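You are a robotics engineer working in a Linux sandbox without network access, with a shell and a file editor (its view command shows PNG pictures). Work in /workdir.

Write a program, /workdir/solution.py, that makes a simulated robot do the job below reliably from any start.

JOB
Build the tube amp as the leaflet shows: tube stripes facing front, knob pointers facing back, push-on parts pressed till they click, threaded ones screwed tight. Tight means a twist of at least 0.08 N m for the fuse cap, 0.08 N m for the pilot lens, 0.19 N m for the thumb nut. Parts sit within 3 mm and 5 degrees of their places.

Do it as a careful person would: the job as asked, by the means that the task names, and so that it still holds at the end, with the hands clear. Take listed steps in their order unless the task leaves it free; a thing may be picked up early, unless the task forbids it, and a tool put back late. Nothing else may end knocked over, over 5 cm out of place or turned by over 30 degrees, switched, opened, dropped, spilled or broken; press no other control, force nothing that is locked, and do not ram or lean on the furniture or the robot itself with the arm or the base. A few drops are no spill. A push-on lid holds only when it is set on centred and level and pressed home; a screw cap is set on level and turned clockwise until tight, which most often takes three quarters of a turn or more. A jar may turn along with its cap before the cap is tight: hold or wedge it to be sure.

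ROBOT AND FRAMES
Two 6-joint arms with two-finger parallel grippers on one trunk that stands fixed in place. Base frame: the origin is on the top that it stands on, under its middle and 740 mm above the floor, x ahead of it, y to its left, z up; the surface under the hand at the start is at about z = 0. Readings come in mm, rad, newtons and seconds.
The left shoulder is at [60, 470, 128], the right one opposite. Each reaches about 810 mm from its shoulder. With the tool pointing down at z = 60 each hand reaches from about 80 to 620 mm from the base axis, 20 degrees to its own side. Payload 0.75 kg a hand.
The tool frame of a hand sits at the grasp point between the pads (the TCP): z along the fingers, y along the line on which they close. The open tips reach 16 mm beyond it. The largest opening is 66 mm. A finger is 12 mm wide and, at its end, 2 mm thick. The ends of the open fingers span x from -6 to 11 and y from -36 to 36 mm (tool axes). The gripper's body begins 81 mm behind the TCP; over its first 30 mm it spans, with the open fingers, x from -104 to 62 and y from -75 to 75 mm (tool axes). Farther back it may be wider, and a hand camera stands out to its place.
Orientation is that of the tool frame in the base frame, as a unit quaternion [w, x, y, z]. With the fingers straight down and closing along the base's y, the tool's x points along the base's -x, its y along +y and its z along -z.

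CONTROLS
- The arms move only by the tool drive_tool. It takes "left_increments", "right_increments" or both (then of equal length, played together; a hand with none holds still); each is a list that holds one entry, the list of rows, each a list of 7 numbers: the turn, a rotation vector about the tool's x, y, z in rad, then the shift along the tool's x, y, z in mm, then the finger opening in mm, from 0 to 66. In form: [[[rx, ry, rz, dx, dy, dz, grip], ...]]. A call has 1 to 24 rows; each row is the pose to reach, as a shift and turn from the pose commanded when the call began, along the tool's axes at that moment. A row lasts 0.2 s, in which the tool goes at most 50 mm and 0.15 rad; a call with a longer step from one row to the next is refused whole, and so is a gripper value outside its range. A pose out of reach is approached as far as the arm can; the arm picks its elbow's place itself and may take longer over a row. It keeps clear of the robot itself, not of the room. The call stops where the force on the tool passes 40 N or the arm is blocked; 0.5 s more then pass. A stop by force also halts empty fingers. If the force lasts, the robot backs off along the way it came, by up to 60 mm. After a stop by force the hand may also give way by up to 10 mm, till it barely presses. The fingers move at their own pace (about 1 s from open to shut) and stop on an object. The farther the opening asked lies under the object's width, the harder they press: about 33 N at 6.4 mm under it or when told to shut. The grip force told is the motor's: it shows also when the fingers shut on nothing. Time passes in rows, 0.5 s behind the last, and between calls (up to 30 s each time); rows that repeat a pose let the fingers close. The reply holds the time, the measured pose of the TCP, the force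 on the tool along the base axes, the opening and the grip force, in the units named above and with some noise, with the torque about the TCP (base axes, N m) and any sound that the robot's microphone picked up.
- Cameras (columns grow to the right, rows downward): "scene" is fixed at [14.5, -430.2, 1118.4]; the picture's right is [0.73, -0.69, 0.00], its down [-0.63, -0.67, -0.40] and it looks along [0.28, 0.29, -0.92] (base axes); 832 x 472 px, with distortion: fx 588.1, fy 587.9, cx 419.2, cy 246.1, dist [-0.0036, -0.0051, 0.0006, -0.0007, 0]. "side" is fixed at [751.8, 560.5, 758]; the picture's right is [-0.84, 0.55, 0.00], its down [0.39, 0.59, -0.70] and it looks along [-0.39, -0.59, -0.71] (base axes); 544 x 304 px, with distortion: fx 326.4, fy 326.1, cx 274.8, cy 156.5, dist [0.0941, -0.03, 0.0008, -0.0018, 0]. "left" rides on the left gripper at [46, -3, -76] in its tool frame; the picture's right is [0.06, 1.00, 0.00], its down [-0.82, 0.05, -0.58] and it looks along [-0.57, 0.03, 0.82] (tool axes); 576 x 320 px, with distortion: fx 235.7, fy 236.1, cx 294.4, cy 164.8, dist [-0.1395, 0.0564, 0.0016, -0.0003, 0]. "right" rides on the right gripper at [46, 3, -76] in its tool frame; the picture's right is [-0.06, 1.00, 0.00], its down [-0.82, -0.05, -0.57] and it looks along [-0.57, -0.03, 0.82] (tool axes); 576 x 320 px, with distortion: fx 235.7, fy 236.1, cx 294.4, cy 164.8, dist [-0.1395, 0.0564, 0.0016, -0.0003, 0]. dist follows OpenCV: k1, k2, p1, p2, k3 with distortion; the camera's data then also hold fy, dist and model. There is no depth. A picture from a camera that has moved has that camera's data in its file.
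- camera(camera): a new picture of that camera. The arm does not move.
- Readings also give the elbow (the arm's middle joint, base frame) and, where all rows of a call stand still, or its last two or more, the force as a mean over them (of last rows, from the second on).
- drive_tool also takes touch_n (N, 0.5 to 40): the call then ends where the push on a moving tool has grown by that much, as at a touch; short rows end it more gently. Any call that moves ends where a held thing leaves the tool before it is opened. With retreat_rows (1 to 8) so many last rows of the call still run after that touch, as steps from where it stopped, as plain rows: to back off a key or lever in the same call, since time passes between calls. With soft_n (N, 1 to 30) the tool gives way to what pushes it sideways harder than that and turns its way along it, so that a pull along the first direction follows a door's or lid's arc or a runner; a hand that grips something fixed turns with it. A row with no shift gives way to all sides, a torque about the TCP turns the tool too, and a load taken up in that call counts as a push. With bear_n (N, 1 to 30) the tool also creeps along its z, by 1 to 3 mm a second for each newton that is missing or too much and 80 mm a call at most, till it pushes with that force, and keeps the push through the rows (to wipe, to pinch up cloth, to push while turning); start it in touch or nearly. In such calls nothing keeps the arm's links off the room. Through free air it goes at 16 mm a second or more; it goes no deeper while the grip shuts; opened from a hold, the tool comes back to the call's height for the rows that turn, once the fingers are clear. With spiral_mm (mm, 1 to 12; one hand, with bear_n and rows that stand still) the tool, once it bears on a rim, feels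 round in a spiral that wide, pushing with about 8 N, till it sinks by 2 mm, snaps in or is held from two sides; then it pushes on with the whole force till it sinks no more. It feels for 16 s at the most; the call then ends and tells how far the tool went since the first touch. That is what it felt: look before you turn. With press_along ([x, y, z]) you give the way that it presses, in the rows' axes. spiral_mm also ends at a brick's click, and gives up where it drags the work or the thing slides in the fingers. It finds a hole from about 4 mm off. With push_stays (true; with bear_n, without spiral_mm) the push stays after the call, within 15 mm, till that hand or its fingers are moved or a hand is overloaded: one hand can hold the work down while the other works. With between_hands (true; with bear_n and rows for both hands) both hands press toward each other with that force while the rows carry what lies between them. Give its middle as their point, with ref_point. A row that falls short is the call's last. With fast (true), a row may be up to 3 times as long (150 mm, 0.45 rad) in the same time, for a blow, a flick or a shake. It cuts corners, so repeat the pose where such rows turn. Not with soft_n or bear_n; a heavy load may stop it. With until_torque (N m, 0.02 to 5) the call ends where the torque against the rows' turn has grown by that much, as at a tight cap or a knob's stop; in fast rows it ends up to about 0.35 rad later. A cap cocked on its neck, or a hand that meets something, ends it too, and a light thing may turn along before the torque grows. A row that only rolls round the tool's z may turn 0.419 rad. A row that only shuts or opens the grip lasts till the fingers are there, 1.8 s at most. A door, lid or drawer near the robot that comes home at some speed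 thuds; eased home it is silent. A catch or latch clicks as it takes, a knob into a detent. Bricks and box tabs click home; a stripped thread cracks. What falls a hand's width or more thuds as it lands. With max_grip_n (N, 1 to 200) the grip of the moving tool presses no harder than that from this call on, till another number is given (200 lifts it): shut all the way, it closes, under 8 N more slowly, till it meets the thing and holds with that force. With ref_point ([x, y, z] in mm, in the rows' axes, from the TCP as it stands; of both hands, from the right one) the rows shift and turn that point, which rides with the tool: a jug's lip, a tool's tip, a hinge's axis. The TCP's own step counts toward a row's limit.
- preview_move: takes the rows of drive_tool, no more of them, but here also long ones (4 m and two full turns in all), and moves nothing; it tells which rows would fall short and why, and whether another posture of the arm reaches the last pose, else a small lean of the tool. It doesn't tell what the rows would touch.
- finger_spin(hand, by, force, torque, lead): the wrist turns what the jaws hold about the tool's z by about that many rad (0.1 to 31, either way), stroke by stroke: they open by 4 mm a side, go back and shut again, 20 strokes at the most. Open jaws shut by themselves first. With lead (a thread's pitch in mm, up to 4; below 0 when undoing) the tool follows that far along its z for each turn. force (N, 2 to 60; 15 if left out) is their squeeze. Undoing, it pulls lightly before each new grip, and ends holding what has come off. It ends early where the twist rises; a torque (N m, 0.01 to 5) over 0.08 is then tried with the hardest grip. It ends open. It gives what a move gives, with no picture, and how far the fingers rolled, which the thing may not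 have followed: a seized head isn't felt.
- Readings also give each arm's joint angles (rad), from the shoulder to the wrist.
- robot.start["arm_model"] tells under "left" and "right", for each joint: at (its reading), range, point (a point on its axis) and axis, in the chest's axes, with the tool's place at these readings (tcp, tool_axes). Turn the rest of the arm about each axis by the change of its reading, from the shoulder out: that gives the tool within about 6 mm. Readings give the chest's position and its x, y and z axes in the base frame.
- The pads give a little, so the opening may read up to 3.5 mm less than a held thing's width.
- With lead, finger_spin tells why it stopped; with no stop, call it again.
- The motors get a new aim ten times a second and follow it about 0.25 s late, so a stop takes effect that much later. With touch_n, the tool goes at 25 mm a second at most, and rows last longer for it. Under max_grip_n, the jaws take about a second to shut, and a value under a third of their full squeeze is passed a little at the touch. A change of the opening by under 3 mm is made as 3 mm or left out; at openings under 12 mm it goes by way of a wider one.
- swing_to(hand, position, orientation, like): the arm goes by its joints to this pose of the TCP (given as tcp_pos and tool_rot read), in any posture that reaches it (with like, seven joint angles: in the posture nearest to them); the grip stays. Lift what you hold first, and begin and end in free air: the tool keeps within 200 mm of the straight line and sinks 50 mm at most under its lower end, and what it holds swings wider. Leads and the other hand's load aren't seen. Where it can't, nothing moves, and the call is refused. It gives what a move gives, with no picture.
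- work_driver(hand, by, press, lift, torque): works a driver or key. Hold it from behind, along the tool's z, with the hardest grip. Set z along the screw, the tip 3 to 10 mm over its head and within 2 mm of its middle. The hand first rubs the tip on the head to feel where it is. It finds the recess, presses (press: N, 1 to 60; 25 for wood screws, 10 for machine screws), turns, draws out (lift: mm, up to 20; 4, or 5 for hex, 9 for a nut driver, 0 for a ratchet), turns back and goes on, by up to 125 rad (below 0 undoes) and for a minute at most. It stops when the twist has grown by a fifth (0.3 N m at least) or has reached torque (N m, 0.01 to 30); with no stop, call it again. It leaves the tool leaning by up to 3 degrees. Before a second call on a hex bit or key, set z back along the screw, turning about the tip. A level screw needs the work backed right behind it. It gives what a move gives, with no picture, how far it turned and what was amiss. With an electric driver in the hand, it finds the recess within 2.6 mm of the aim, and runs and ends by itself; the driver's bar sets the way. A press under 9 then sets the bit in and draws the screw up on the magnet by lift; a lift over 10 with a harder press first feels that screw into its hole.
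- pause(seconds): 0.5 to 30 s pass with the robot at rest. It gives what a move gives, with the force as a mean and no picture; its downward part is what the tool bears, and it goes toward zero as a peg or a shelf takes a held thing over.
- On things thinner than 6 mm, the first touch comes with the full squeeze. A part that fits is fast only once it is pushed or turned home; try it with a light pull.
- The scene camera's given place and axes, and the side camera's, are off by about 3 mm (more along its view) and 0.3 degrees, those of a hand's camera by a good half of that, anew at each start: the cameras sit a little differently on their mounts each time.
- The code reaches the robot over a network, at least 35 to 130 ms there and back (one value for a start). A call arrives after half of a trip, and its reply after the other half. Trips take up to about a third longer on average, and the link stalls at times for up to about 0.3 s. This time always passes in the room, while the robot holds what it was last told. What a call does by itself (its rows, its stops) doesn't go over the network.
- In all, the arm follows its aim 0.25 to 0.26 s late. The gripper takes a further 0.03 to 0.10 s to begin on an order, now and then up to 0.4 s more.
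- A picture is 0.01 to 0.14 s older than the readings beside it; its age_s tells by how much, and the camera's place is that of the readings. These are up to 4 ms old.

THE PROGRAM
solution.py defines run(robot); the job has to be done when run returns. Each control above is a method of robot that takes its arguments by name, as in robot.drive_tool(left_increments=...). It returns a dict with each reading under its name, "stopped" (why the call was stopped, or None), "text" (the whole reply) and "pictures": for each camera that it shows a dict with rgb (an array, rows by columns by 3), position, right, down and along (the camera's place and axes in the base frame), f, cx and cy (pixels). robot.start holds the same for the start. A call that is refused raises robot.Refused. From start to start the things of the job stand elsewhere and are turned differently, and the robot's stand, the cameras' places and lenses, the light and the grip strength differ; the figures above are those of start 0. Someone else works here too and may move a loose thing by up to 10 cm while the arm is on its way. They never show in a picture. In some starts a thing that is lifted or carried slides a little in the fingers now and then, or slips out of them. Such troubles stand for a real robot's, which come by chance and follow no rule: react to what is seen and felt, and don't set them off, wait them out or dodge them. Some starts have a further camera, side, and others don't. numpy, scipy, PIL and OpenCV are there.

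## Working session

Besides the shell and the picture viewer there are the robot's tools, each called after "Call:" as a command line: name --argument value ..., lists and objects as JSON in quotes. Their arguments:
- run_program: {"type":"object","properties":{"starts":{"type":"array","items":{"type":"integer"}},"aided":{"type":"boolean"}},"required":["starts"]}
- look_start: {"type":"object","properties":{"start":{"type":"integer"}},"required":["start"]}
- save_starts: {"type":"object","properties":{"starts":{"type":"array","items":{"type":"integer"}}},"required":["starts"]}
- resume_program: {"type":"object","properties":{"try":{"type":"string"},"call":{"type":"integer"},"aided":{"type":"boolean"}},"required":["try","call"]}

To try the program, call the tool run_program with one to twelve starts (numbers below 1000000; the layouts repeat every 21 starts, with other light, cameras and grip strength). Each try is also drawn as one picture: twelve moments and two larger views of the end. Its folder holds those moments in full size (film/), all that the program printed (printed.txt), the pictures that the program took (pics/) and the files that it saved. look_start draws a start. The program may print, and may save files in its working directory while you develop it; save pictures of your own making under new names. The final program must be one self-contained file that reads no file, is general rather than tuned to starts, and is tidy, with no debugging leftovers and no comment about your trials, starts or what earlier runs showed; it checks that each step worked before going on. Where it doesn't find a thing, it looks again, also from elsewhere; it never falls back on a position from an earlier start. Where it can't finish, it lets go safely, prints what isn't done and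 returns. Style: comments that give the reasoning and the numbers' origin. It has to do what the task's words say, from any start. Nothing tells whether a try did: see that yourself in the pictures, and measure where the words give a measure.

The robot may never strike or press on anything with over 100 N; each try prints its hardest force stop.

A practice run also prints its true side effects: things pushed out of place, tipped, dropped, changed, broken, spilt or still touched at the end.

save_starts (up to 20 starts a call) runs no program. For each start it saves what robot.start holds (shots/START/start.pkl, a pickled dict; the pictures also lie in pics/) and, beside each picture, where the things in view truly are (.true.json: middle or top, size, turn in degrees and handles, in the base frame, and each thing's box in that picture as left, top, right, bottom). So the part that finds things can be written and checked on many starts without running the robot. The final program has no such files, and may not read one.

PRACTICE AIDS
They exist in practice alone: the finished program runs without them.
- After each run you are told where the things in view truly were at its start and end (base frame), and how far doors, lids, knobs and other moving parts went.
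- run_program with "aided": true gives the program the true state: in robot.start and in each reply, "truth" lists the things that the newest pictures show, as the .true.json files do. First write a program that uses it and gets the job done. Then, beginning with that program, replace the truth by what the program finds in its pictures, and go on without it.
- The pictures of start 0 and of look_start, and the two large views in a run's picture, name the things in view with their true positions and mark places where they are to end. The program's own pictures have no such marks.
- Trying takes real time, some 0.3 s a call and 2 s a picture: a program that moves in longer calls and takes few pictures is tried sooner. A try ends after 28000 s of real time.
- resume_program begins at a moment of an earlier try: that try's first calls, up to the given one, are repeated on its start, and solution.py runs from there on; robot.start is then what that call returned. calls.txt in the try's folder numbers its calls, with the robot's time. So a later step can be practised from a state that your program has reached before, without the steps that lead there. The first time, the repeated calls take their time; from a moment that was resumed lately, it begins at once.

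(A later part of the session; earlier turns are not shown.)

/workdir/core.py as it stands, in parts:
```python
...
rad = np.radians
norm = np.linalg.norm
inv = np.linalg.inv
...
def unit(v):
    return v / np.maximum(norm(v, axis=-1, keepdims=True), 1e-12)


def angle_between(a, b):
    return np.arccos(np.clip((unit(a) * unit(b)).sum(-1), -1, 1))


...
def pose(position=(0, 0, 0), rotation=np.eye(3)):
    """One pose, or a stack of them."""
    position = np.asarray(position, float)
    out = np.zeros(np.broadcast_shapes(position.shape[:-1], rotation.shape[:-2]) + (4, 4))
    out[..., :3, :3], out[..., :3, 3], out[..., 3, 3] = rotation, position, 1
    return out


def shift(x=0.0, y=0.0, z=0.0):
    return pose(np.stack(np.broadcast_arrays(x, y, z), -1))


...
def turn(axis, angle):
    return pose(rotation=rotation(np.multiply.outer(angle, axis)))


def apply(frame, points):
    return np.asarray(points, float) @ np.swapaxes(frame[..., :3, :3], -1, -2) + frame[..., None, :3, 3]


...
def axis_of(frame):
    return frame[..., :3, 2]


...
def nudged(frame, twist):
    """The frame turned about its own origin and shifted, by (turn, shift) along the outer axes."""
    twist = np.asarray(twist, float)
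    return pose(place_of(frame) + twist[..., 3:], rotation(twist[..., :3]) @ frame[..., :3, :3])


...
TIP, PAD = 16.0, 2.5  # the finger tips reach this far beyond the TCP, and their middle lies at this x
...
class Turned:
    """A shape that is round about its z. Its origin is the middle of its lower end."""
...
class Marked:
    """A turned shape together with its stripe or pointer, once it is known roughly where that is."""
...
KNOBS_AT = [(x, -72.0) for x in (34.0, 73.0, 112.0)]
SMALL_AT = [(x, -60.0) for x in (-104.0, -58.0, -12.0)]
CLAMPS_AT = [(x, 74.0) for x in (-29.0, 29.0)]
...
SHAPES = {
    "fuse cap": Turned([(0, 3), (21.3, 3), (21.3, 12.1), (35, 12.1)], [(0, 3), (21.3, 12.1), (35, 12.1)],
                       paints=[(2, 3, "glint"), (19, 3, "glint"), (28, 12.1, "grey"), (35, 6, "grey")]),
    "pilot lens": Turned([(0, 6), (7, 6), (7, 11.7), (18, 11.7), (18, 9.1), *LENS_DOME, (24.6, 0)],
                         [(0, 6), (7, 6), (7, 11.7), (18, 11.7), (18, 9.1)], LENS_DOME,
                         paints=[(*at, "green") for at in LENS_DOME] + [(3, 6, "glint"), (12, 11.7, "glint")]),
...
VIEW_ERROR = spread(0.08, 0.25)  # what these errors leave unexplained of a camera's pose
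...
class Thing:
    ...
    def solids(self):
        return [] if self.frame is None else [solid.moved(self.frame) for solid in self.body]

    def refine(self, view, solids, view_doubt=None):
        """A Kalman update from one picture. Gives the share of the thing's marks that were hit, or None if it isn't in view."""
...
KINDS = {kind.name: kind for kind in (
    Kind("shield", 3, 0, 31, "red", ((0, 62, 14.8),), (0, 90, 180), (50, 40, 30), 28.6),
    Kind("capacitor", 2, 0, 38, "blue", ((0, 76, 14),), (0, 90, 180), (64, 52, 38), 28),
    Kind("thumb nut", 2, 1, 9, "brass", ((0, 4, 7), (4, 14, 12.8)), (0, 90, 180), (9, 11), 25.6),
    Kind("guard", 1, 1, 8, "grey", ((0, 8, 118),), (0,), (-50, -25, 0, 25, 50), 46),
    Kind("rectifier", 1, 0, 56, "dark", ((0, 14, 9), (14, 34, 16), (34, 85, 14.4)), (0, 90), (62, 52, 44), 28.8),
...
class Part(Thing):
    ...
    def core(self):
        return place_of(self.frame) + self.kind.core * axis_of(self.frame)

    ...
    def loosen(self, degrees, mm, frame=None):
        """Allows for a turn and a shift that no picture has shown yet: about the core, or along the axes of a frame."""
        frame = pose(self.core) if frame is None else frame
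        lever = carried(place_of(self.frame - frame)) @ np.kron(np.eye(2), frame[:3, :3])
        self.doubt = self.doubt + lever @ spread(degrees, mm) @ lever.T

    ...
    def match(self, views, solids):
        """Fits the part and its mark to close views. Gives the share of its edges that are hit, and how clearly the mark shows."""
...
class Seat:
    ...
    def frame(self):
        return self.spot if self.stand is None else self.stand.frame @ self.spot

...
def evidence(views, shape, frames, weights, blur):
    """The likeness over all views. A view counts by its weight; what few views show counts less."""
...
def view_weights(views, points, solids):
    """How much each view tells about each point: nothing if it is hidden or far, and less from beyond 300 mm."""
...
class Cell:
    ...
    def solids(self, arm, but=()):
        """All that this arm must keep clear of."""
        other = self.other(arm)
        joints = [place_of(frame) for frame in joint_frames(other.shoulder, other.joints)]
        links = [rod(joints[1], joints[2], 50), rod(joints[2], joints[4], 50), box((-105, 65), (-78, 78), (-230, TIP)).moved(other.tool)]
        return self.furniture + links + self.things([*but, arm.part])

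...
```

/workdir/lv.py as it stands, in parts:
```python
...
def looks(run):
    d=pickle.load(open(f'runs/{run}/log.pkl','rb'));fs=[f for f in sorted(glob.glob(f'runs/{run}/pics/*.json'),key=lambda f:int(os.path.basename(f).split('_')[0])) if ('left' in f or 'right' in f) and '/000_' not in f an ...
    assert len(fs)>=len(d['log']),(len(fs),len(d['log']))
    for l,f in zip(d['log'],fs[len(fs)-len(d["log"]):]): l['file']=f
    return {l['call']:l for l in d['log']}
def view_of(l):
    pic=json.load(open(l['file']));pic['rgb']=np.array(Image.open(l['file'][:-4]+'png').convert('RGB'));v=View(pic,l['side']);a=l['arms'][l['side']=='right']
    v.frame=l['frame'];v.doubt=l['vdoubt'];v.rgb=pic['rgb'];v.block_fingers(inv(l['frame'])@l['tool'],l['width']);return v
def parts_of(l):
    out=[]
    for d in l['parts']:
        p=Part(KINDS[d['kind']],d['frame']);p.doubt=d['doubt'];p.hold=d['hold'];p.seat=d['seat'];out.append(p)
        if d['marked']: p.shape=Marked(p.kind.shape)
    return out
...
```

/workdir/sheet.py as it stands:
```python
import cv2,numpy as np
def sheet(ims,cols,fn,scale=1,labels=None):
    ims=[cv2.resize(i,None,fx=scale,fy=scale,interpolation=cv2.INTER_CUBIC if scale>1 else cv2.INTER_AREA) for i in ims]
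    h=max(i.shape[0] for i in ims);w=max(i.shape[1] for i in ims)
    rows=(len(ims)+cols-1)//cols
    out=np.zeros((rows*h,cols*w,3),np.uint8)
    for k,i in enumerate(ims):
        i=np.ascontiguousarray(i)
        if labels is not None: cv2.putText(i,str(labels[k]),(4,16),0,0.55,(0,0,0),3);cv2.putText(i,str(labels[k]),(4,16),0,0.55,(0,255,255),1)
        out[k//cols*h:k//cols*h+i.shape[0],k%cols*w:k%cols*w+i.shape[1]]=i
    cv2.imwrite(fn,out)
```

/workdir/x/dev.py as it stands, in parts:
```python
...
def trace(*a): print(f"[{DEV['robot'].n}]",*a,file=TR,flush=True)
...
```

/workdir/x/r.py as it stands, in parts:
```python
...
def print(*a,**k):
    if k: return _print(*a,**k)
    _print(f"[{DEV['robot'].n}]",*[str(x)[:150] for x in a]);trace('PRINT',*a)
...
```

```bash
cd /workdir && cat > t93.py <<'EOF'
# capacitor models in the hand, against the truth (aligned by the seated knobs and shields)
from lv import *
D=[]
for run in sorted(glob.glob('runs/03[89]_*')):
    L=looks(run[5:]);tc=None
    for c,l in L.items():
        T=l['truth'] or [];tc=([t for t in T if t['name']=='amp chassis'] or [tc])[0]
        if 'check_hold' not in l['tag'] or not l['tracked']: continue
        P=parts_of(l);p=[p for p in P if p.hold is not None][0]
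        if p.kind.name!='capacitor': continue
        ch=l['stands'][0][0];g=ch@inv(shift(*tc['centre'][:2])@turn(Z,rad(tc['yaw'])))
        seats=apply(ch,np.array([(*a,0) for a in KNOBS_AT+SMALL_AT]))[:,:2];A=[];B=[]
        for t in T:
            if t['name'] in('amp knob','tube shield','small tube'):
                q=apply(g,[t['centre']])[0][:2];i=norm(seats-q,axis=1).argmin()
                if norm(seats[i]-q)<5: A.append(q);B.append(seats[i])
        if len(A)<4: continue
        g=pose(np.r_[np.mean(B,0)-np.mean(A,0),0])@g
        ts=sorted([t for t in T if t['name']=='filter capacitor'],key=lambda t:norm(p.core-apply(g,[t['centre']])[0]))
        if not ts or norm(p.core-apply(g,[ts[0]['centre']])[0])>15: continue
        S=[s for q in P if q is not p for s in q.solids()];D.append((run[5:],c,view_of(l),p,(p.frame,p.doubt),l['tool'],S,apply(g,[ts[0]['centre']])[0],ts[0]['tilt']))
print(len(D))
O=[(0,13),(1,14),(75,14),(76,13)]
M={'now':SHAPES['capacitor'],
   'rim':Turned(O,[(76,11.5),(75,14)],[(0,13),(1,14),(76,13)],paints=[(0,6,'blue')]),
   'rim2':Turned(O,[(76,11.5),(75,14),(1,14)],[(0,13)],paints=[(0,6,'blue')]),
   'rim11':Turned(O,[(76,11.1),(75,14)],[(0,13),(1,14),(76,13)],paints=[(0,6,'blue')]),
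   'rim12':Turned(O,[(76,11.9),(75,14)],[(0,13),(1,14),(76,13)],paints=[(0,6,'blue')])}
for name,sh in M.items():
  for w in (0,1,2.5,5):
    if w==0 and name!='now': continue
    E=[]
    for run,c,v,p,b,tool,S,tr,tilt in D:
        p.shape=sh;p.frame,p.doubt=b;s=0
        if w: p.loosen(w*np.array((.2,.7,.2)),w*np.array((.4,.2,.4)),tool@shift(PAD,0,8));s=p.refine(v,S,VIEW_ERROR) or 0
        y=unit(tool[:3,1]*[1,1,0]);x=np.cross(y,-Z);x*=np.sign(x@(v.eye-p.core));e=p.core-tr;E.append([e@x,e@y,e[2],np.degrees(angle_between(axis_of(p.frame),Z))-tilt,s])
    E=np.array(E);print(name,w,'mean',E.mean(0).round(2),'rms',np.sqrt((E[:,:4]**2).mean(0)).round(2),'max',np.abs(E[:,0]).max().round(1))
EOF
time python3 t93.py
```

```text
53
now 0 mean [-1.15  0.11  0.09 -0.89  0.  ] rms [1.59 0.78 0.81 1.39] max 3.1
now 1 mean [-1.25  0.16 -0.12 -0.33  0.76] rms [1.62 0.65 0.81 1.31] max 3.9
now 2.5 mean [-1.55  0.19 -0.33  0.31  0.77] rms [1.97 0.63 0.96 1.51] max 5.5
now 5 mean [-2.26  0.26 -0.83  0.52  0.77] rms [2.62 0.62 1.31 1.67] max 6.3
rim 1 mean [-1.3   0.16 -0.   -0.23  0.72] rms [1.65 0.67 0.73 1.13] max 3.9
rim 2.5 mean [-1.57  0.17 -0.15 -0.03  0.72] rms [2.   0.67 0.86 1.1 ] max 5.6
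rim 5 mean [-2.2   0.21 -0.52  0.48  0.72] rms [2.71 0.69 1.1  1.35] max 6.0
rim2 1 mean [-1.2   0.16 -0.03 -0.16  0.73] rms [1.62 0.68 0.81 1.23] max 4.2
rim2 2.5 mean [-1.51  0.21 -0.14  0.23  0.73] rms [2.02 0.68 0.86 1.39] max 5.6
rim2 5 mean [-2.03  0.2  -0.58  0.35  0.73] rms [2.51 0.66 1.04 1.33] max 5.0
rim11 1 mean [-1.22  0.15 -0.04 -0.28  0.77] rms [1.54 0.66 0.64 0.94] max 3.8
rim11 2.5 mean [-1.45  0.17 -0.09  0.13  0.77] rms [1.81 0.63 0.7  1.01] max 4.9
rim11 5 mean [-1.8   0.22 -0.35  0.44  0.76] rms [2.38 0.67 0.84 1.29] max 6.2
rim12 1 mean [-1.38  0.15  0.05 -0.17  0.73] rms [1.73 0.68 0.75 1.22] max 3.9
rim12 2.5 mean [-1.7   0.19 -0.16  0.16  0.73] rms [2.09 0.63 0.77 1.28] max 4.7
rim12 5 mean [-2.27  0.26 -0.53  0.55  0.72] rms [2.75 0.69 1.28 1.36] max 5.6
real	1m27.503s
user	1m27.473s
sys	0m0.160s
```

```bash
cd /workdir && for f in runs/039*/trace.txt; do awk '/ SEAT /{s=$4$5} /grip>set_fingers/{match($0,/ w[0-9.]+/);w[s]=w[s] substr($0,RSTART+2,RLENGTH-2) " "} END{print "cap",w["capacitor"],"| shield",w["shield"]}' $f; done; python3 - <<'EOF'
import re
s=open('/workdir/t93.py').read()
i=s.index('O=[');j=s.index('for name,sh')
s=s[:i]+'''def cap(R,r,c=1,rim=True): return Turned([(0,R-c),(c,R),(76-c,R),(76,R-c)],[(76,r)]+[(76-c,R)]*rim,[(0,R-c),(c,R),(76,R-c)]+[(76-c,R)]*(not rim),paints=[(0,6,'blue')])
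M={f'{a}':cap(*a) for a in eval(sys.argv[1])}
'''+s[j:].replace('(0,1,2.5,5)','(1,5)')
open('/workdir/t94.py','w').write(s)
EOF
python3 t94.py "[(13.7,11,1),(13.5,10.8,1),(13.5,10.8,1,False),(13.7,10.6,1),(13.7,10.8,1.6),(13.3,10.6,1)]"
```

```text
cap 26.6 26.6  | shield 29.0 28.8 29.0 
cap 26.9 26.9  | shield 28.6 28.6 28.6 
cap 26.6 26.6 26.6 26.6  | shield 28.5 28.5 28.5 28.9 28.9 
cap 26.6 32.6 26.6 26.6 26.6 26.6  | shield 28.6 29.3 28.6 
cap 26.7 26.8  | shield 28.9 28.5 28.3 28.6 
cap 26.8 26.4  | shield 28.4 28.6 28.8 29.2 
cap 26.8 26.6 26.6  | shield 28.6 29.0 28.6 28.4 
cap 26.7 26.8  | shield 28.8 29.2 28.6 
53
(13.7, 11, 1) 1 mean [-0.97  0.15 -0.07 -0.28  0.75] rms [1.38 0.64 0.77 0.96] max 3.6
(13.7, 11, 1) 5 mean [-1.21  0.18 -0.37  0.43  0.76] rms [2.09 0.63 0.79 1.29] max 8.4
(13.5, 10.8, 1) 1 mean [-0.74  0.15 -0.2  -0.3   0.76] rms [1.28 0.66 0.76 1.09] max 3.5
(13.5, 10.8, 1) 5 mean [-0.59  0.18 -0.24  0.36  0.75] rms [1.45 0.64 0.73 1.13] max 3.9
(13.5, 10.8, 1, False) 1 mean [-0.71  0.15 -0.25 -0.33  0.77] rms [1.26 0.66 0.82 1.2 ] max 3.7
(13.5, 10.8, 1, False) 5 mean [-0.81  0.23 -0.4   0.45  0.77] rms [1.72 0.67 1.11 1.65] max 5.9
(13.7, 10.6, 1) 1 mean [-0.82  0.13 -0.15 -0.25  0.8 ] rms [1.23 0.63 0.87 0.78] max 3.2
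(13.7, 10.6, 1) 5 mean [-0.89  0.18 -0.24  0.39  0.8 ] rms [1.68 0.64 0.63 1.21] max 5.6
(13.7, 10.8, 1.6) 1 mean [-0.87  0.17 -0.09 -0.28  0.75] rms [1.43 0.66 0.76 1.19] max 3.8
(13.7, 10.8, 1.6) 5 mean [-0.99  0.23 -0.23  0.15  0.74] rms [1.82 0.62 0.82 1.36] max 5.1
(13.3, 10.6, 1) 1 mean [-0.59  0.16 -0.31 -0.17  0.75] rms [1.21 0.65 0.76 1.07] max 3.3
(13.3, 10.6, 1) 5 mean [-0.29  0.2  -0.11  0.32  0.75] rms [1.46 0.63 0.72 1.27] max 4.5
```

```bash
cd /workdir && python3 t94.py "[(13.5,10.5,1),(13.5,10.2,1),(13.5,9.9,1),(13.5,10.3,.6),(13.5,10.3,1,False)]"
```

```text
53
(13.5, 10.5, 1) 1 mean [-0.63  0.14 -0.22 -0.29  0.78] rms [1.19 0.62 0.76 1.04] max 3.4
(13.5, 10.5, 1) 5 mean [-0.43  0.19 -0.18  0.36  0.79] rms [1.4  0.63 0.71 1.04] max 4.2
(13.5, 10.2, 1) 1 mean [-0.65  0.15 -0.19 -0.23  0.78] rms [1.22 0.62 0.8  0.97] max 3.5
(13.5, 10.2, 1) 5 mean [-0.43  0.2  -0.1   0.44  0.78] rms [1.48 0.64 0.67 1.15] max 4.4
(13.5, 9.9, 1) 1 mean [-0.66  0.17 -0.21 -0.25  0.75] rms [1.31 0.66 0.77 1.01] max 3.9
(13.5, 9.9, 1) 5 mean [-0.64  0.19 -0.1   0.44  0.74] rms [1.97 0.69 0.75 1.25] max 9.0
(13.5, 10.3, 0.6) 1 mean [-0.67  0.13 -0.28 -0.18  0.79] rms [1.29 0.62 0.77 1.13] max 3.4
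(13.5, 10.3, 0.6) 5 mean [-0.62  0.18 -0.2   0.44  0.8 ] rms [1.48 0.65 0.67 1.41] max 6.0
(13.5, 10.3, 1, False) 1 mean [-0.6   0.12 -0.31 -0.37  0.78] rms [1.13 0.63 0.83 1.11] max 3.0
(13.5, 10.3, 1, False) 5 mean [-0.41  0.19 -0.34  0.37  0.79] rms [1.39 0.65 1.06 1.32] max 3.6
```

```bash
cd /workdir && cat > t95.py <<'EOF'
# in-hand bias by kind, against the truth (aligned by the parts as they sit at the end)
from lv import *
TN={'tube shield':'shield','filter capacitor':'capacitor','power tube':'power tube','rectifier tube':'rectifier','small tube':'small tube','amp knob':'knob'}
def data(kind,most=60):
    D=[]
    for run in sorted(glob.glob('runs/03[89]_*')):
        L=looks(run[5:]);tc=None
        for c,l in L.items():
            T=l['truth'] or [];tc=([t for t in T if t['name']=='amp chassis'] or [tc])[0]
            if 'check_hold' not in l['tag'] or not l['tracked']: continue
            P=parts_of(l);p=[p for p in P if p.hold is not None][0]
            if p.kind.name!=kind: continue
            ch=l['stands'][0][0];g=ch@inv(shift(*tc['centre'][:2])@turn(Z,rad(tc['yaw'])))
            seats=apply(ch,np.array([(*a,0) for a in KNOBS_AT+SMALL_AT+CLAMPS_AT]))[:,:2];A=[];B=[];mid=lambda f:apply(f,[[0,0,p.kind.height/2]])[0]
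            for t in {tuple(t['centre']):t for cc,ll in L.items() if abs(cc-c)<150 for t in ll['truth'] or []}.values():
                if (t['name'],t['centre'][2]) in(('amp knob',68),('tube shield',87),('small tube',86),('filter capacitor',94)):
                    q=apply(g,[t['centre']])[0][:2];i=norm(seats-q,axis=1).argmin()
                    if norm(seats[i]-q)<5: A.append(q);B.append(seats[i])
            if len(A)<3: continue
            g=pose(np.r_[np.mean(B,0)-np.mean(A,0),0])@g
            ts=sorted([t for t in T if TN.get(t['name'])==kind],key=lambda t:norm(mid(p.frame)-apply(g,[t['centre']])[0]))
            if not ts or norm(mid(p.frame)-apply(g,[ts[0]['centre']])[0])>8: continue
            D.append((run[5:],c,l,p,(p.frame,p.doubt),[s for q in P if q is not p for s in q.solids()],apply(g,[ts[0]['centre']])[0],ts[0]['tilt']))
    D=[D[i] for i in np.random.default_rng(0).permutation(len(D))[:most]]
    return [(r,c,view_of(l),p,b,l['tool'],S,tr,t) for r,c,l,p,b,S,tr,t in D]
def test(D,name,sh=None,ws=(0,1,5)):
    for w in ws:
        E=[]
        for run,c,v,p,b,tool,S,tr,tilt in D:
            if sh: p.shape=Marked(sh) if isinstance(p.shape,Marked) else sh
            p.frame,p.doubt=b;s=0
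            if w: p.loosen(w*np.array((.2,.7,.2)),w*np.array((.4,.2,.4)),tool@shift(PAD,0,8));s=p.refine(v,S,VIEW_ERROR) or 0
            y=unit(tool[:3,1]*[1,1,0]);x=np.cross(y,-Z);x*=np.sign(x@(v.eye-p.core));e=apply(p.frame,[[0,0,p.kind.height/2]])[0]-tr;E.append([e@x,e@y,e[2],np.degrees(angle_between(axis_of(p.frame),Z))-tilt,s])
        E=np.array(E);print(name,len(E),w,'mean',E.mean(0).round(2),'rms',np.sqrt((E[:,:4]**2).mean(0)).round(2),'max',np.abs(E[:,0]).max().round(1))
if __name__=='__main__':
    for k in ('knob','small tube','shield','power tube','rectifier'): test(data(k,45),k)
EOF
time python3 t95.py
```

```text
knob 45 0 mean [-0.03 -0.12 -0.68 -0.16  0.  ] rms [0.75 0.8  0.88 0.52] max 1.7
knob 45 1 mean [-0.12 -0.02 -0.81  0.23  0.95] rms [0.49 0.63 0.98 0.77] max 1.1
knob 45 5 mean [-0.68  0.08 -1.75  1.21  0.95] rms [1.27 0.61 2.14 2.24] max 4.5
small tube 45 0 mean [-0.59 -0.3   0.07 -0.32  0.  ] rms [0.86 0.67 0.5  0.67] max 1.9
small tube 45 1 mean [-0.64 -0.19  0.03 -0.05  0.72] rms [0.78 0.51 0.45 0.71] max 1.6
small tube 45 5 mean [-0.81 -0.06 -0.17  0.23  0.72] rms [0.99 0.43 0.48 0.92] max 2.5
shield 45 0 mean [-0.23 -0.14 -0.15 -0.34  0.  ] rms [0.94 0.63 0.83 1.02] max 3.5
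shield 45 1 mean [-0.1  -0.01 -0.18 -0.21  0.89] rms [0.79 0.44 0.71 0.92] max 2.7
shield 45 5 mean [0.04 0.08 0.06 0.18 0.89] rms [0.8  0.38 0.55 1.3 ] max 2.2
power tube 45 0 mean [-0.38 -0.09 -0.44 -0.51  0.  ] rms [0.85 0.79 0.97 0.93] max 1.9
power tube 45 1 mean [-0.4  -0.02 -0.48 -0.19  0.68] rms [0.68 0.55 0.9  0.79] max 1.7
power tube 45 5 mean [-0.31  0.04 -0.39  0.11  0.68] rms [0.62 0.41 0.71 0.82] max 1.6
rectifier 29 0 mean [-0.4  -0.24 -0.38 -0.41  0.  ] rms [1.02 0.61 1.07 0.91] max 2.3
rectifier 29 1 mean [-0.36 -0.11 -0.47 -0.18  0.65] rms [0.9  0.41 1.02 0.96] max 2.2
rectifier 29 5 mean [-0.26  0.01 -0.36  0.26  0.66] rms [0.83 0.38 0.73 1.18] max 2.7
real	1m3.164s
user	1m2.599s
sys	0m0.501s
```

```bash
cd /workdir && cat > t96.py <<'EOF'
# lead of the right end for lying capacitors, by model
from lv import *
import re
P_=[(z,13.5,"blue") for z in (15,38,61)]+[(0,6,"blue"),(76,6,"grey")]
def cap(R,r,paints=P_): return Turned([(0,R-1),(1,R),(75,R),(76,R-1)],[(76,r)],[(0,R-1),(1,R),(75,R),(76,R-1)],paints=paints)
M=[SHAPES['capacitor'],cap(13.5,10.4),cap(13.5,10.4,P_+[(0,3,'blue'),(0,9,'blue'),(76,3,'grey'),(76,8,'grey')])];K=KINDS['capacitor'];out=[]
for run in sorted(glob.glob('runs/03[89]_*')):
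    L=looks(run[5:]);keys=sorted(L);seen=[]
    for line in open(run+'/trace.txt'):
        m=re.match(r'\[(\d+)\] EXAMINE capacitor v(\d)',line)
        if m: last=int(m.group(1)),int(m.group(2))
        m=re.match(r'\[(\d+)\] INSPECT capacitor@\[([^\]]*)\] ax\[([^\]]*)\]',line)
        if m and abs(float(m.group(3).split()[2]))<30:
            c,n=last;core_=np.array(m.group(2).split(),float);i=keys.index(c);V=[view_of(L[k]) for k in keys[i-n+1:i+1]][:2]
            P=parts_of(L[keys[i+1]]);p=min(P,key=lambda p:norm(p.core-core_))
            if p.kind is not K or norm(p.core-core_)>4: continue
            S=[s for q in P if q is not p for s in q.solids()];w=view_weights(V,p.core[None],S);row=[]
            for sh in M:
                sc=[]
                for f in (p.frame,p.frame@shift(z=76)@turn(X,np.pi)):
                    f=f@shift(z=38);rng=np.random.default_rng(0)
                    for step,blur in((1.5,1.3),(1,1.3),(.7,1),(.4,1),(.4,1)):
                        t=rng.normal(0,step*np.r_[np.array([.7,.7,1])/38,1,1,.7],(60,6));t[0]=0;F=nudged(f,t);s=evidence(V,sh,F@shift(z=-38),np.repeat(w,60,1),blur);f=F[s.argmax()]
                    sc.append(s.max())
                row.append((round(100*sc[0]),round(100*(sc[0]-sc[1]))))
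            out.append(row)
out=np.array(out);print(len(out),out[:,:,0].mean(0))
for i in range(len(M)): print(np.sort(out[:,i,1]))
EOF
time python3 t96.py
```

```text
53 [68.96 70.55 68.79]
[-1  0  1  1  3  3  3  3  3  4  5  5  5  5  6  7  7  7  8  8  8  8  8  8  8  8  8  8  9  9  9  9 10 10 10 11 11 12 12 12 13 13 13 14 14 14 14 14 15 15 15 15 17]
[-4  0  1  1  2  4  4  4  5  5  6  6  6  8  8  8  8  8  8  9  9  9  9  9 10 10 10 10 10 10 11 11 12 12 12 12 13 13 13 15 15 15 15 15 15 16 16 16 17 17 17 17 18]
[-8 -3 -2  2  2  2  4  4  5  7  7  7  7  7  8  8  9 10 11 12 12 12 14 14 15 15 15 16 16 17 18 18 19 19 20 20 21 21 21 22 24 24 24 25 25 25 26 26 26 28 28 30 31]
real	0m10.956s
user	0m10.704s
sys	0m0.285s
```

```bash
cd /workdir && wc -l src/*.py && cat src/h_hands.py
```

```text
   170 src/a_geometry.py
    91 src/b_body.py
   250 src/c_view.py
   190 src/d_shapes.py
   185 src/e_arm.py
   327 src/e_things.py
   430 src/f_cell.py
   215 src/g_plan.py
   204 src/h_hands.py
   195 src/i_job.py
  2257 total


# ------------------------------------------------------------------------------------------------
# Handling the parts
# ------------------------------------------------------------------------------------------------

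# Twists in N m. A running thread takes under 0.05. Once the part meets its seat the twist grows by 0.8 a radian,
# and the fingers slip from about 0.3 on, which makes the hand wander and shove the chassis.
SEATED_TWIST, TIGHT_TWIST = 0.11, 0.21
LEAD = 0.17  # mm that a thread advances per radian


class Fitter:
    def __init__(self, robot):
        self.cell = Cell(robot)
        self.planner = Planner(self.cell)

    def move_to(self, arm, tool, **options):
        stopped = arm.glide(tool, **options)
        if stopped:
            raise Trouble(f"the {arm.side} arm was stopped: {stopped}")

    def sight(self, part, view, degrees, mm, frame=None):
        """Corrects the part's pose as this hand's camera sees it, within these bounds. One picture leaves much
        open, so wider bounds are taken only where they fit clearly better. Says whether the part shows."""
        before, fits = (part.frame, part.doubt), []
        # The guard looks much the same one stripe further on.
        for slid, wider, handicap in [(0, 1, 0), (0, 5, 0.15)] + [(-GUARD_PITCH, 1, 0.05), (GUARD_PITCH, 1, 0.05)] * (not part.kind.round):
            part.frame, part.doubt = before[0] @ shift(slid), before[1]
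            part.loosen(wider * np.array(degrees), wider * np.array(mm), frame)
            share = part.refine(view, self.cell.things([part]), VIEW_ERROR)
            if share and share >= 0.5:
                fits.append((share - handicap, part.frame, part.doubt))
        part.frame, part.doubt = max(fits, key=lambda found: found[0])[1:] if fits else before
        return bool(fits)

    def grip(self, part, move):
        """Goes over the part, looks at it once more, comes straight down and shuts the fingers on it."""
        cell, arm, kind = self.cell, move.arm, part.kind
        cell.park(cell.other(arm))
        arm.opening, tool = kind.opening, part.frame @ move.grasp
        cell.travel(arm, arm.joints_for(shift(z=rise_for(kind, part.frame, tool)) @ tool))
        if not self.sight(part, cell.look(arm), 1, (1.5, 1.5, 0.5)):
            raise Trouble(f"the {kind.name} does not show under the hand")
        part.straighten()
        tool = part.frame @ move.grasp
        self.move_to(arm, shift(z=HOVER / 2 + rise_for(kind, part.frame, tool) - HOVER) @ tool)
        self.move_to(arm, tool, step=8, rest=1)
        arm.settle(tool, across=1.5, upright=1.5)
        before = arm.tool
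        arm.set_fingers(0)
        if not -4.5 < arm.width - kind.width < 4:  # the pads give by up to 3.5 mm
            self.open_and_rise(arm, part)
            raise Trouble(f"the fingers missed the {kind.name}")
        # The fingers centre the part between them and turn it square to their faces.
        hold = inv((before + arm.tool) / 2) @ part.frame
        hold = aligned(pose(place_of(hold), rotation(rotation_vector(hold[:3, :3]))), axis_of(hold) * [1, 0, 1])
        middle = apply(hold, [place_of(move.grasp @ shift(PAD, 0, 8)) * [not kind.round, 0, 1]])[0]
        arm.part, part.hold = part, shift(y=-middle[1]) @ hold
        part.frame, part.doubt = arm.tool @ part.hold, np.zeros((6, 6))
        part.loosen((0.3, 1, 0.3), (0.5, 0.3, 0.5), arm.tool @ shift(PAD, 0, 8))
        part.loosen((0, 0, 0.4), 0, part.frame)

    def open_and_rise(self, arm, part):
        arm.set_fingers(max(part.kind.opening, arm.width + 8))
        if arm.part:
            part.move(arm.tool @ part.hold)
        arm.part = part.hold = None
        self.move_to(arm, shift(z=max(rise_for(part.kind, part.frame, arm.tool), 0)) @ arm.tool, step=10, rest=1)

    def check_hold(self, arm, stand):
        """Looks at the held part and at what is under it. The part may have slid or swung, but only along the pads."""
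        part = arm.part
        if arm.width < part.kind.width - 8:
            raise Trouble(f"the {part.kind.name} has slipped out of the fingers")
        view = self.cell.look(arm)
        if isinstance(part.shape, Marked):  # a round part also rolls as it slides
            part.loosen((0, 0, 2.5), 0, part.frame)
        self.sight(part, view, (0.2, 0.7, 0.2), (0.4, 0.2, 0.4), arm.tool @ shift(PAD, 0, 8))
        part.hold = inv(arm.tool) @ part.frame
        if stand in self.cell.boards:  # a board shifts a little whenever something is taken off it
            stand.doubt = stand.doubt + spread((0, 0, 0.5), (1.5, 1.5, 0))
            stand.refine(view, self.cell.things([stand]), VIEW_ERROR)

    def pick(self, part, move):
        """Takes the part and lifts it out of what it stands in."""
        self.grip(part, move)
        stood_in = [seat for seat in self.cell.sockets(part.kind) if seat.holds(part.frame)]
        origin = stood_in[0] if stood_in else Seat(part.kind, None, part.frame)
        part.seat, part.way_back = None, Move(0, move.arm, move.grasp, origin, turn(Z, yaw_of(inv(origin.frame) @ part.frame)))
        self.move_to(move.arm, shift(z=max(origin.depth, 6) + HOVER) @ move.arm.tool, step=6)

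    def lift_clear(self, arm):
        """Lifts the held part straight out of whatever it may be in."""
        part, heights = arm.part, np.arange(0, 80, 4)
        centres = apply(shift(z=heights) @ part.frame, part.kind.spheres[:, :3])
        height = heights[np.minimum(clearance([TABLE] + self.cell.things([part]), centres, part.kind.spheres[:, 3]), HOVER / 2).argmax()]
        if height:
            self.move_to(arm, shift(z=height) @ arm.tool, step=6)

    def push_free(self, part):
        """Slides a part that lies too close to other things to be taken."""
        arm, tool, push = self.planner.plan_push(part)
        self.cell.park(self.cell.other(arm))
        arm.opening = 0.0
        self.cell.travel(arm, arm.joints_for(shift(z=60) @ tool))
        self.move_to(arm, tool, step=8, rest=1)
        arm.settle(tool, across=2, upright=2)
        self.move_to(arm, pose(push) @ tool, step=3, rest=1)
        part.move(pose(push - PUSH_GAP * unit(push)) @ part.frame)
        self.move_to(arm, pose(push - 5 * unit(push)) @ tool, step=3)
        self.move_to(arm, shift(z=60) @ arm.tool, rest=1)
        arm.set_fingers(part.kind.opening)  # shut, they would hide the part from the camera

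    def set_in(self, part, move):
        """Carries the part over its seat, aims by the camera and lowers it in."""
        cell, arm, seat = self.cell, move.arm, move.seat

        def tool(height):
            """The tool's pose for the part to be this high above home."""
            return shift(z=height) @ seat.frame @ move.spin @ inv(part.hold)

        def offset():
            return place_of(arm.tool @ part.hold - seat.frame)

        def sink(edge, level, leeway):
            """Bears down lightly at the height of an edge. If the part then stays above the level, it feels round for
            the hole, unless the hand has strayed so far that aiming anew is better. Says whether it got below."""
            arm.follow([arm.joints_for(tool(min(offset()[2], edge) - 1))], rest=2, force=6, point=point, pace=5)
            if offset()[2] > level and norm(offset()[:2]) < leeway:
                arm.feel_for_hole(int(leeway))
            return offset()[2] < level

        def lower(leeway):
            """Goes past each rim and on to the bottom. Says whether the part got there."""
            for rim, goal in zip(seat.rims, [rim + 3 for rim in seat.rims[1:]] + [seat.play]):
                arm.settle(tool(rim + 3), point, 2, 2)
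                self.check_hold(arm, seat.stand)
                arm.settle(tool(rim + 3), point)
                # First only a little way in, so that the part bears lightly if it meets the rim.
                self.move_to(arm, tool(max(rim - 5, goal)), step=1.5, rest=1)
                inside = max(rim - 3.5, goal + 1.5)  # the chamfers let it sink by up to 2.6 mm beside the hole
                if offset()[2] > inside and not sink(rim - 1.5, inside, leeway):
                    return False
                if offset()[2] > goal + 1:
                    self.move_to(arm, tool(goal), step=3, rest=1)
            return sink(goal, min(inside, goal + 3), leeway + 1)

        cell.travel(arm, arm.joints_for(tool(seat.depth + HOVER)))
        self.check_hold(arm, seat.stand)
        if not seat.depth:
            self.move_to(arm, tool(4), step=6)
            self.move_to(arm, tool(-1.5), step=2, rest=1)
            return
        point = place_of(part.hold)
        for leeway in (2.3, 2.8, 3.3, 4):
            if lower(leeway) and (cell.ear.clicks >= 0 or move is part.way_back):
                return
            arm.relax()
            self.move_to(arm, shift(z=seat.depth + 5 - offset()[2]) @ arm.tool, step=4)
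            part.loosen((0, 0, 1), (0, 0, 2), part.frame)  # the rim may have pushed it up between the fingers
            if cell.ear.clicks < 0 and move is not part.way_back:
                raise Trouble(f"the {part.kind.name} has levered another part out")
        raise Trouble(f"the {part.kind.name} does not go into its place")

    def press(self, arm, tool, point):
        """Pushes straight down, harder and harder, till there is a click. Says whether there was one."""
        ear, joints = self.cell.ear, arm.joints_for(tool)
        clicks = ear.clicks
        for force in (16, 23, 30, 38, 48):
            arm.follow([joints], rest=3, force=force, point=point, pace=5 if force < 32 else 40)
            if ear.clicks > clicks or place_of(arm.tool - tool)[2] < -5:
                break
        arm.relax()
        return ear.clicks > clicks

    def press_on_top(self, part):
        """Presses with the finger tips, which bear more than a grip on a smooth part does. Gives the arm and whether it clicked."""
        opening = part.kind.width - 12  # the tips then straddle a dome and the hole in a shield
        arm, tool, point = self.planner.plan_press(part, opening)
        self.cell.park(self.cell.other(arm))
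        arm.opening = opening
        self.cell.travel(arm, arm.joints_for(shift(z=2 * HOVER) @ tool))
        self.move_to(arm, shift(z=6) @ tool, step=6, rest=1)
        arm.settle(shift(z=6) @ tool, point)
        self.move_to(arm, tool, step=2)
        clicked = self.press(arm, tool, point)
        self.move_to(arm, shift(z=HOVER) @ arm.tool, step=6)
        arm.set_fingers(part.kind.opening)
        return arm, clicked

    def stroke(self, arm, part, angle, twist, step=0.12):
        """Turns the held part clockwise about its seat's axis, as far as the arm can. Says whether the twist stopped it."""
        axis = pose(place_of(part.seat.frame))
        angles = np.linspace(0, angle, int(abs(angle) / step) + 2)[1:]
        path = arm.joints_for(axis @ shift(z=-LEAD * angles) @ turn(Z, -angles) @ inv(axis) @ arm.tool)
        smooth = np.abs(np.diff(np.vstack([arm.joints, path]), axis=0)).max(1) < 0.5  # no joint jumps from one end of its range to the other
        path = path[np.cumprod(smooth & (joint_slack(path) > -0.06)) > 0]
        stopped = len(path) and arm.follow(path, rest=2, force=4, point=place_of(part.hold), until_torque=twist)
        if stopped and "torque" not in stopped:
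            raise Trouble(f"the {arm.side} arm was stopped: {stopped}")
        if not stopped:
            arm.relax()
        return bool(stopped)
```

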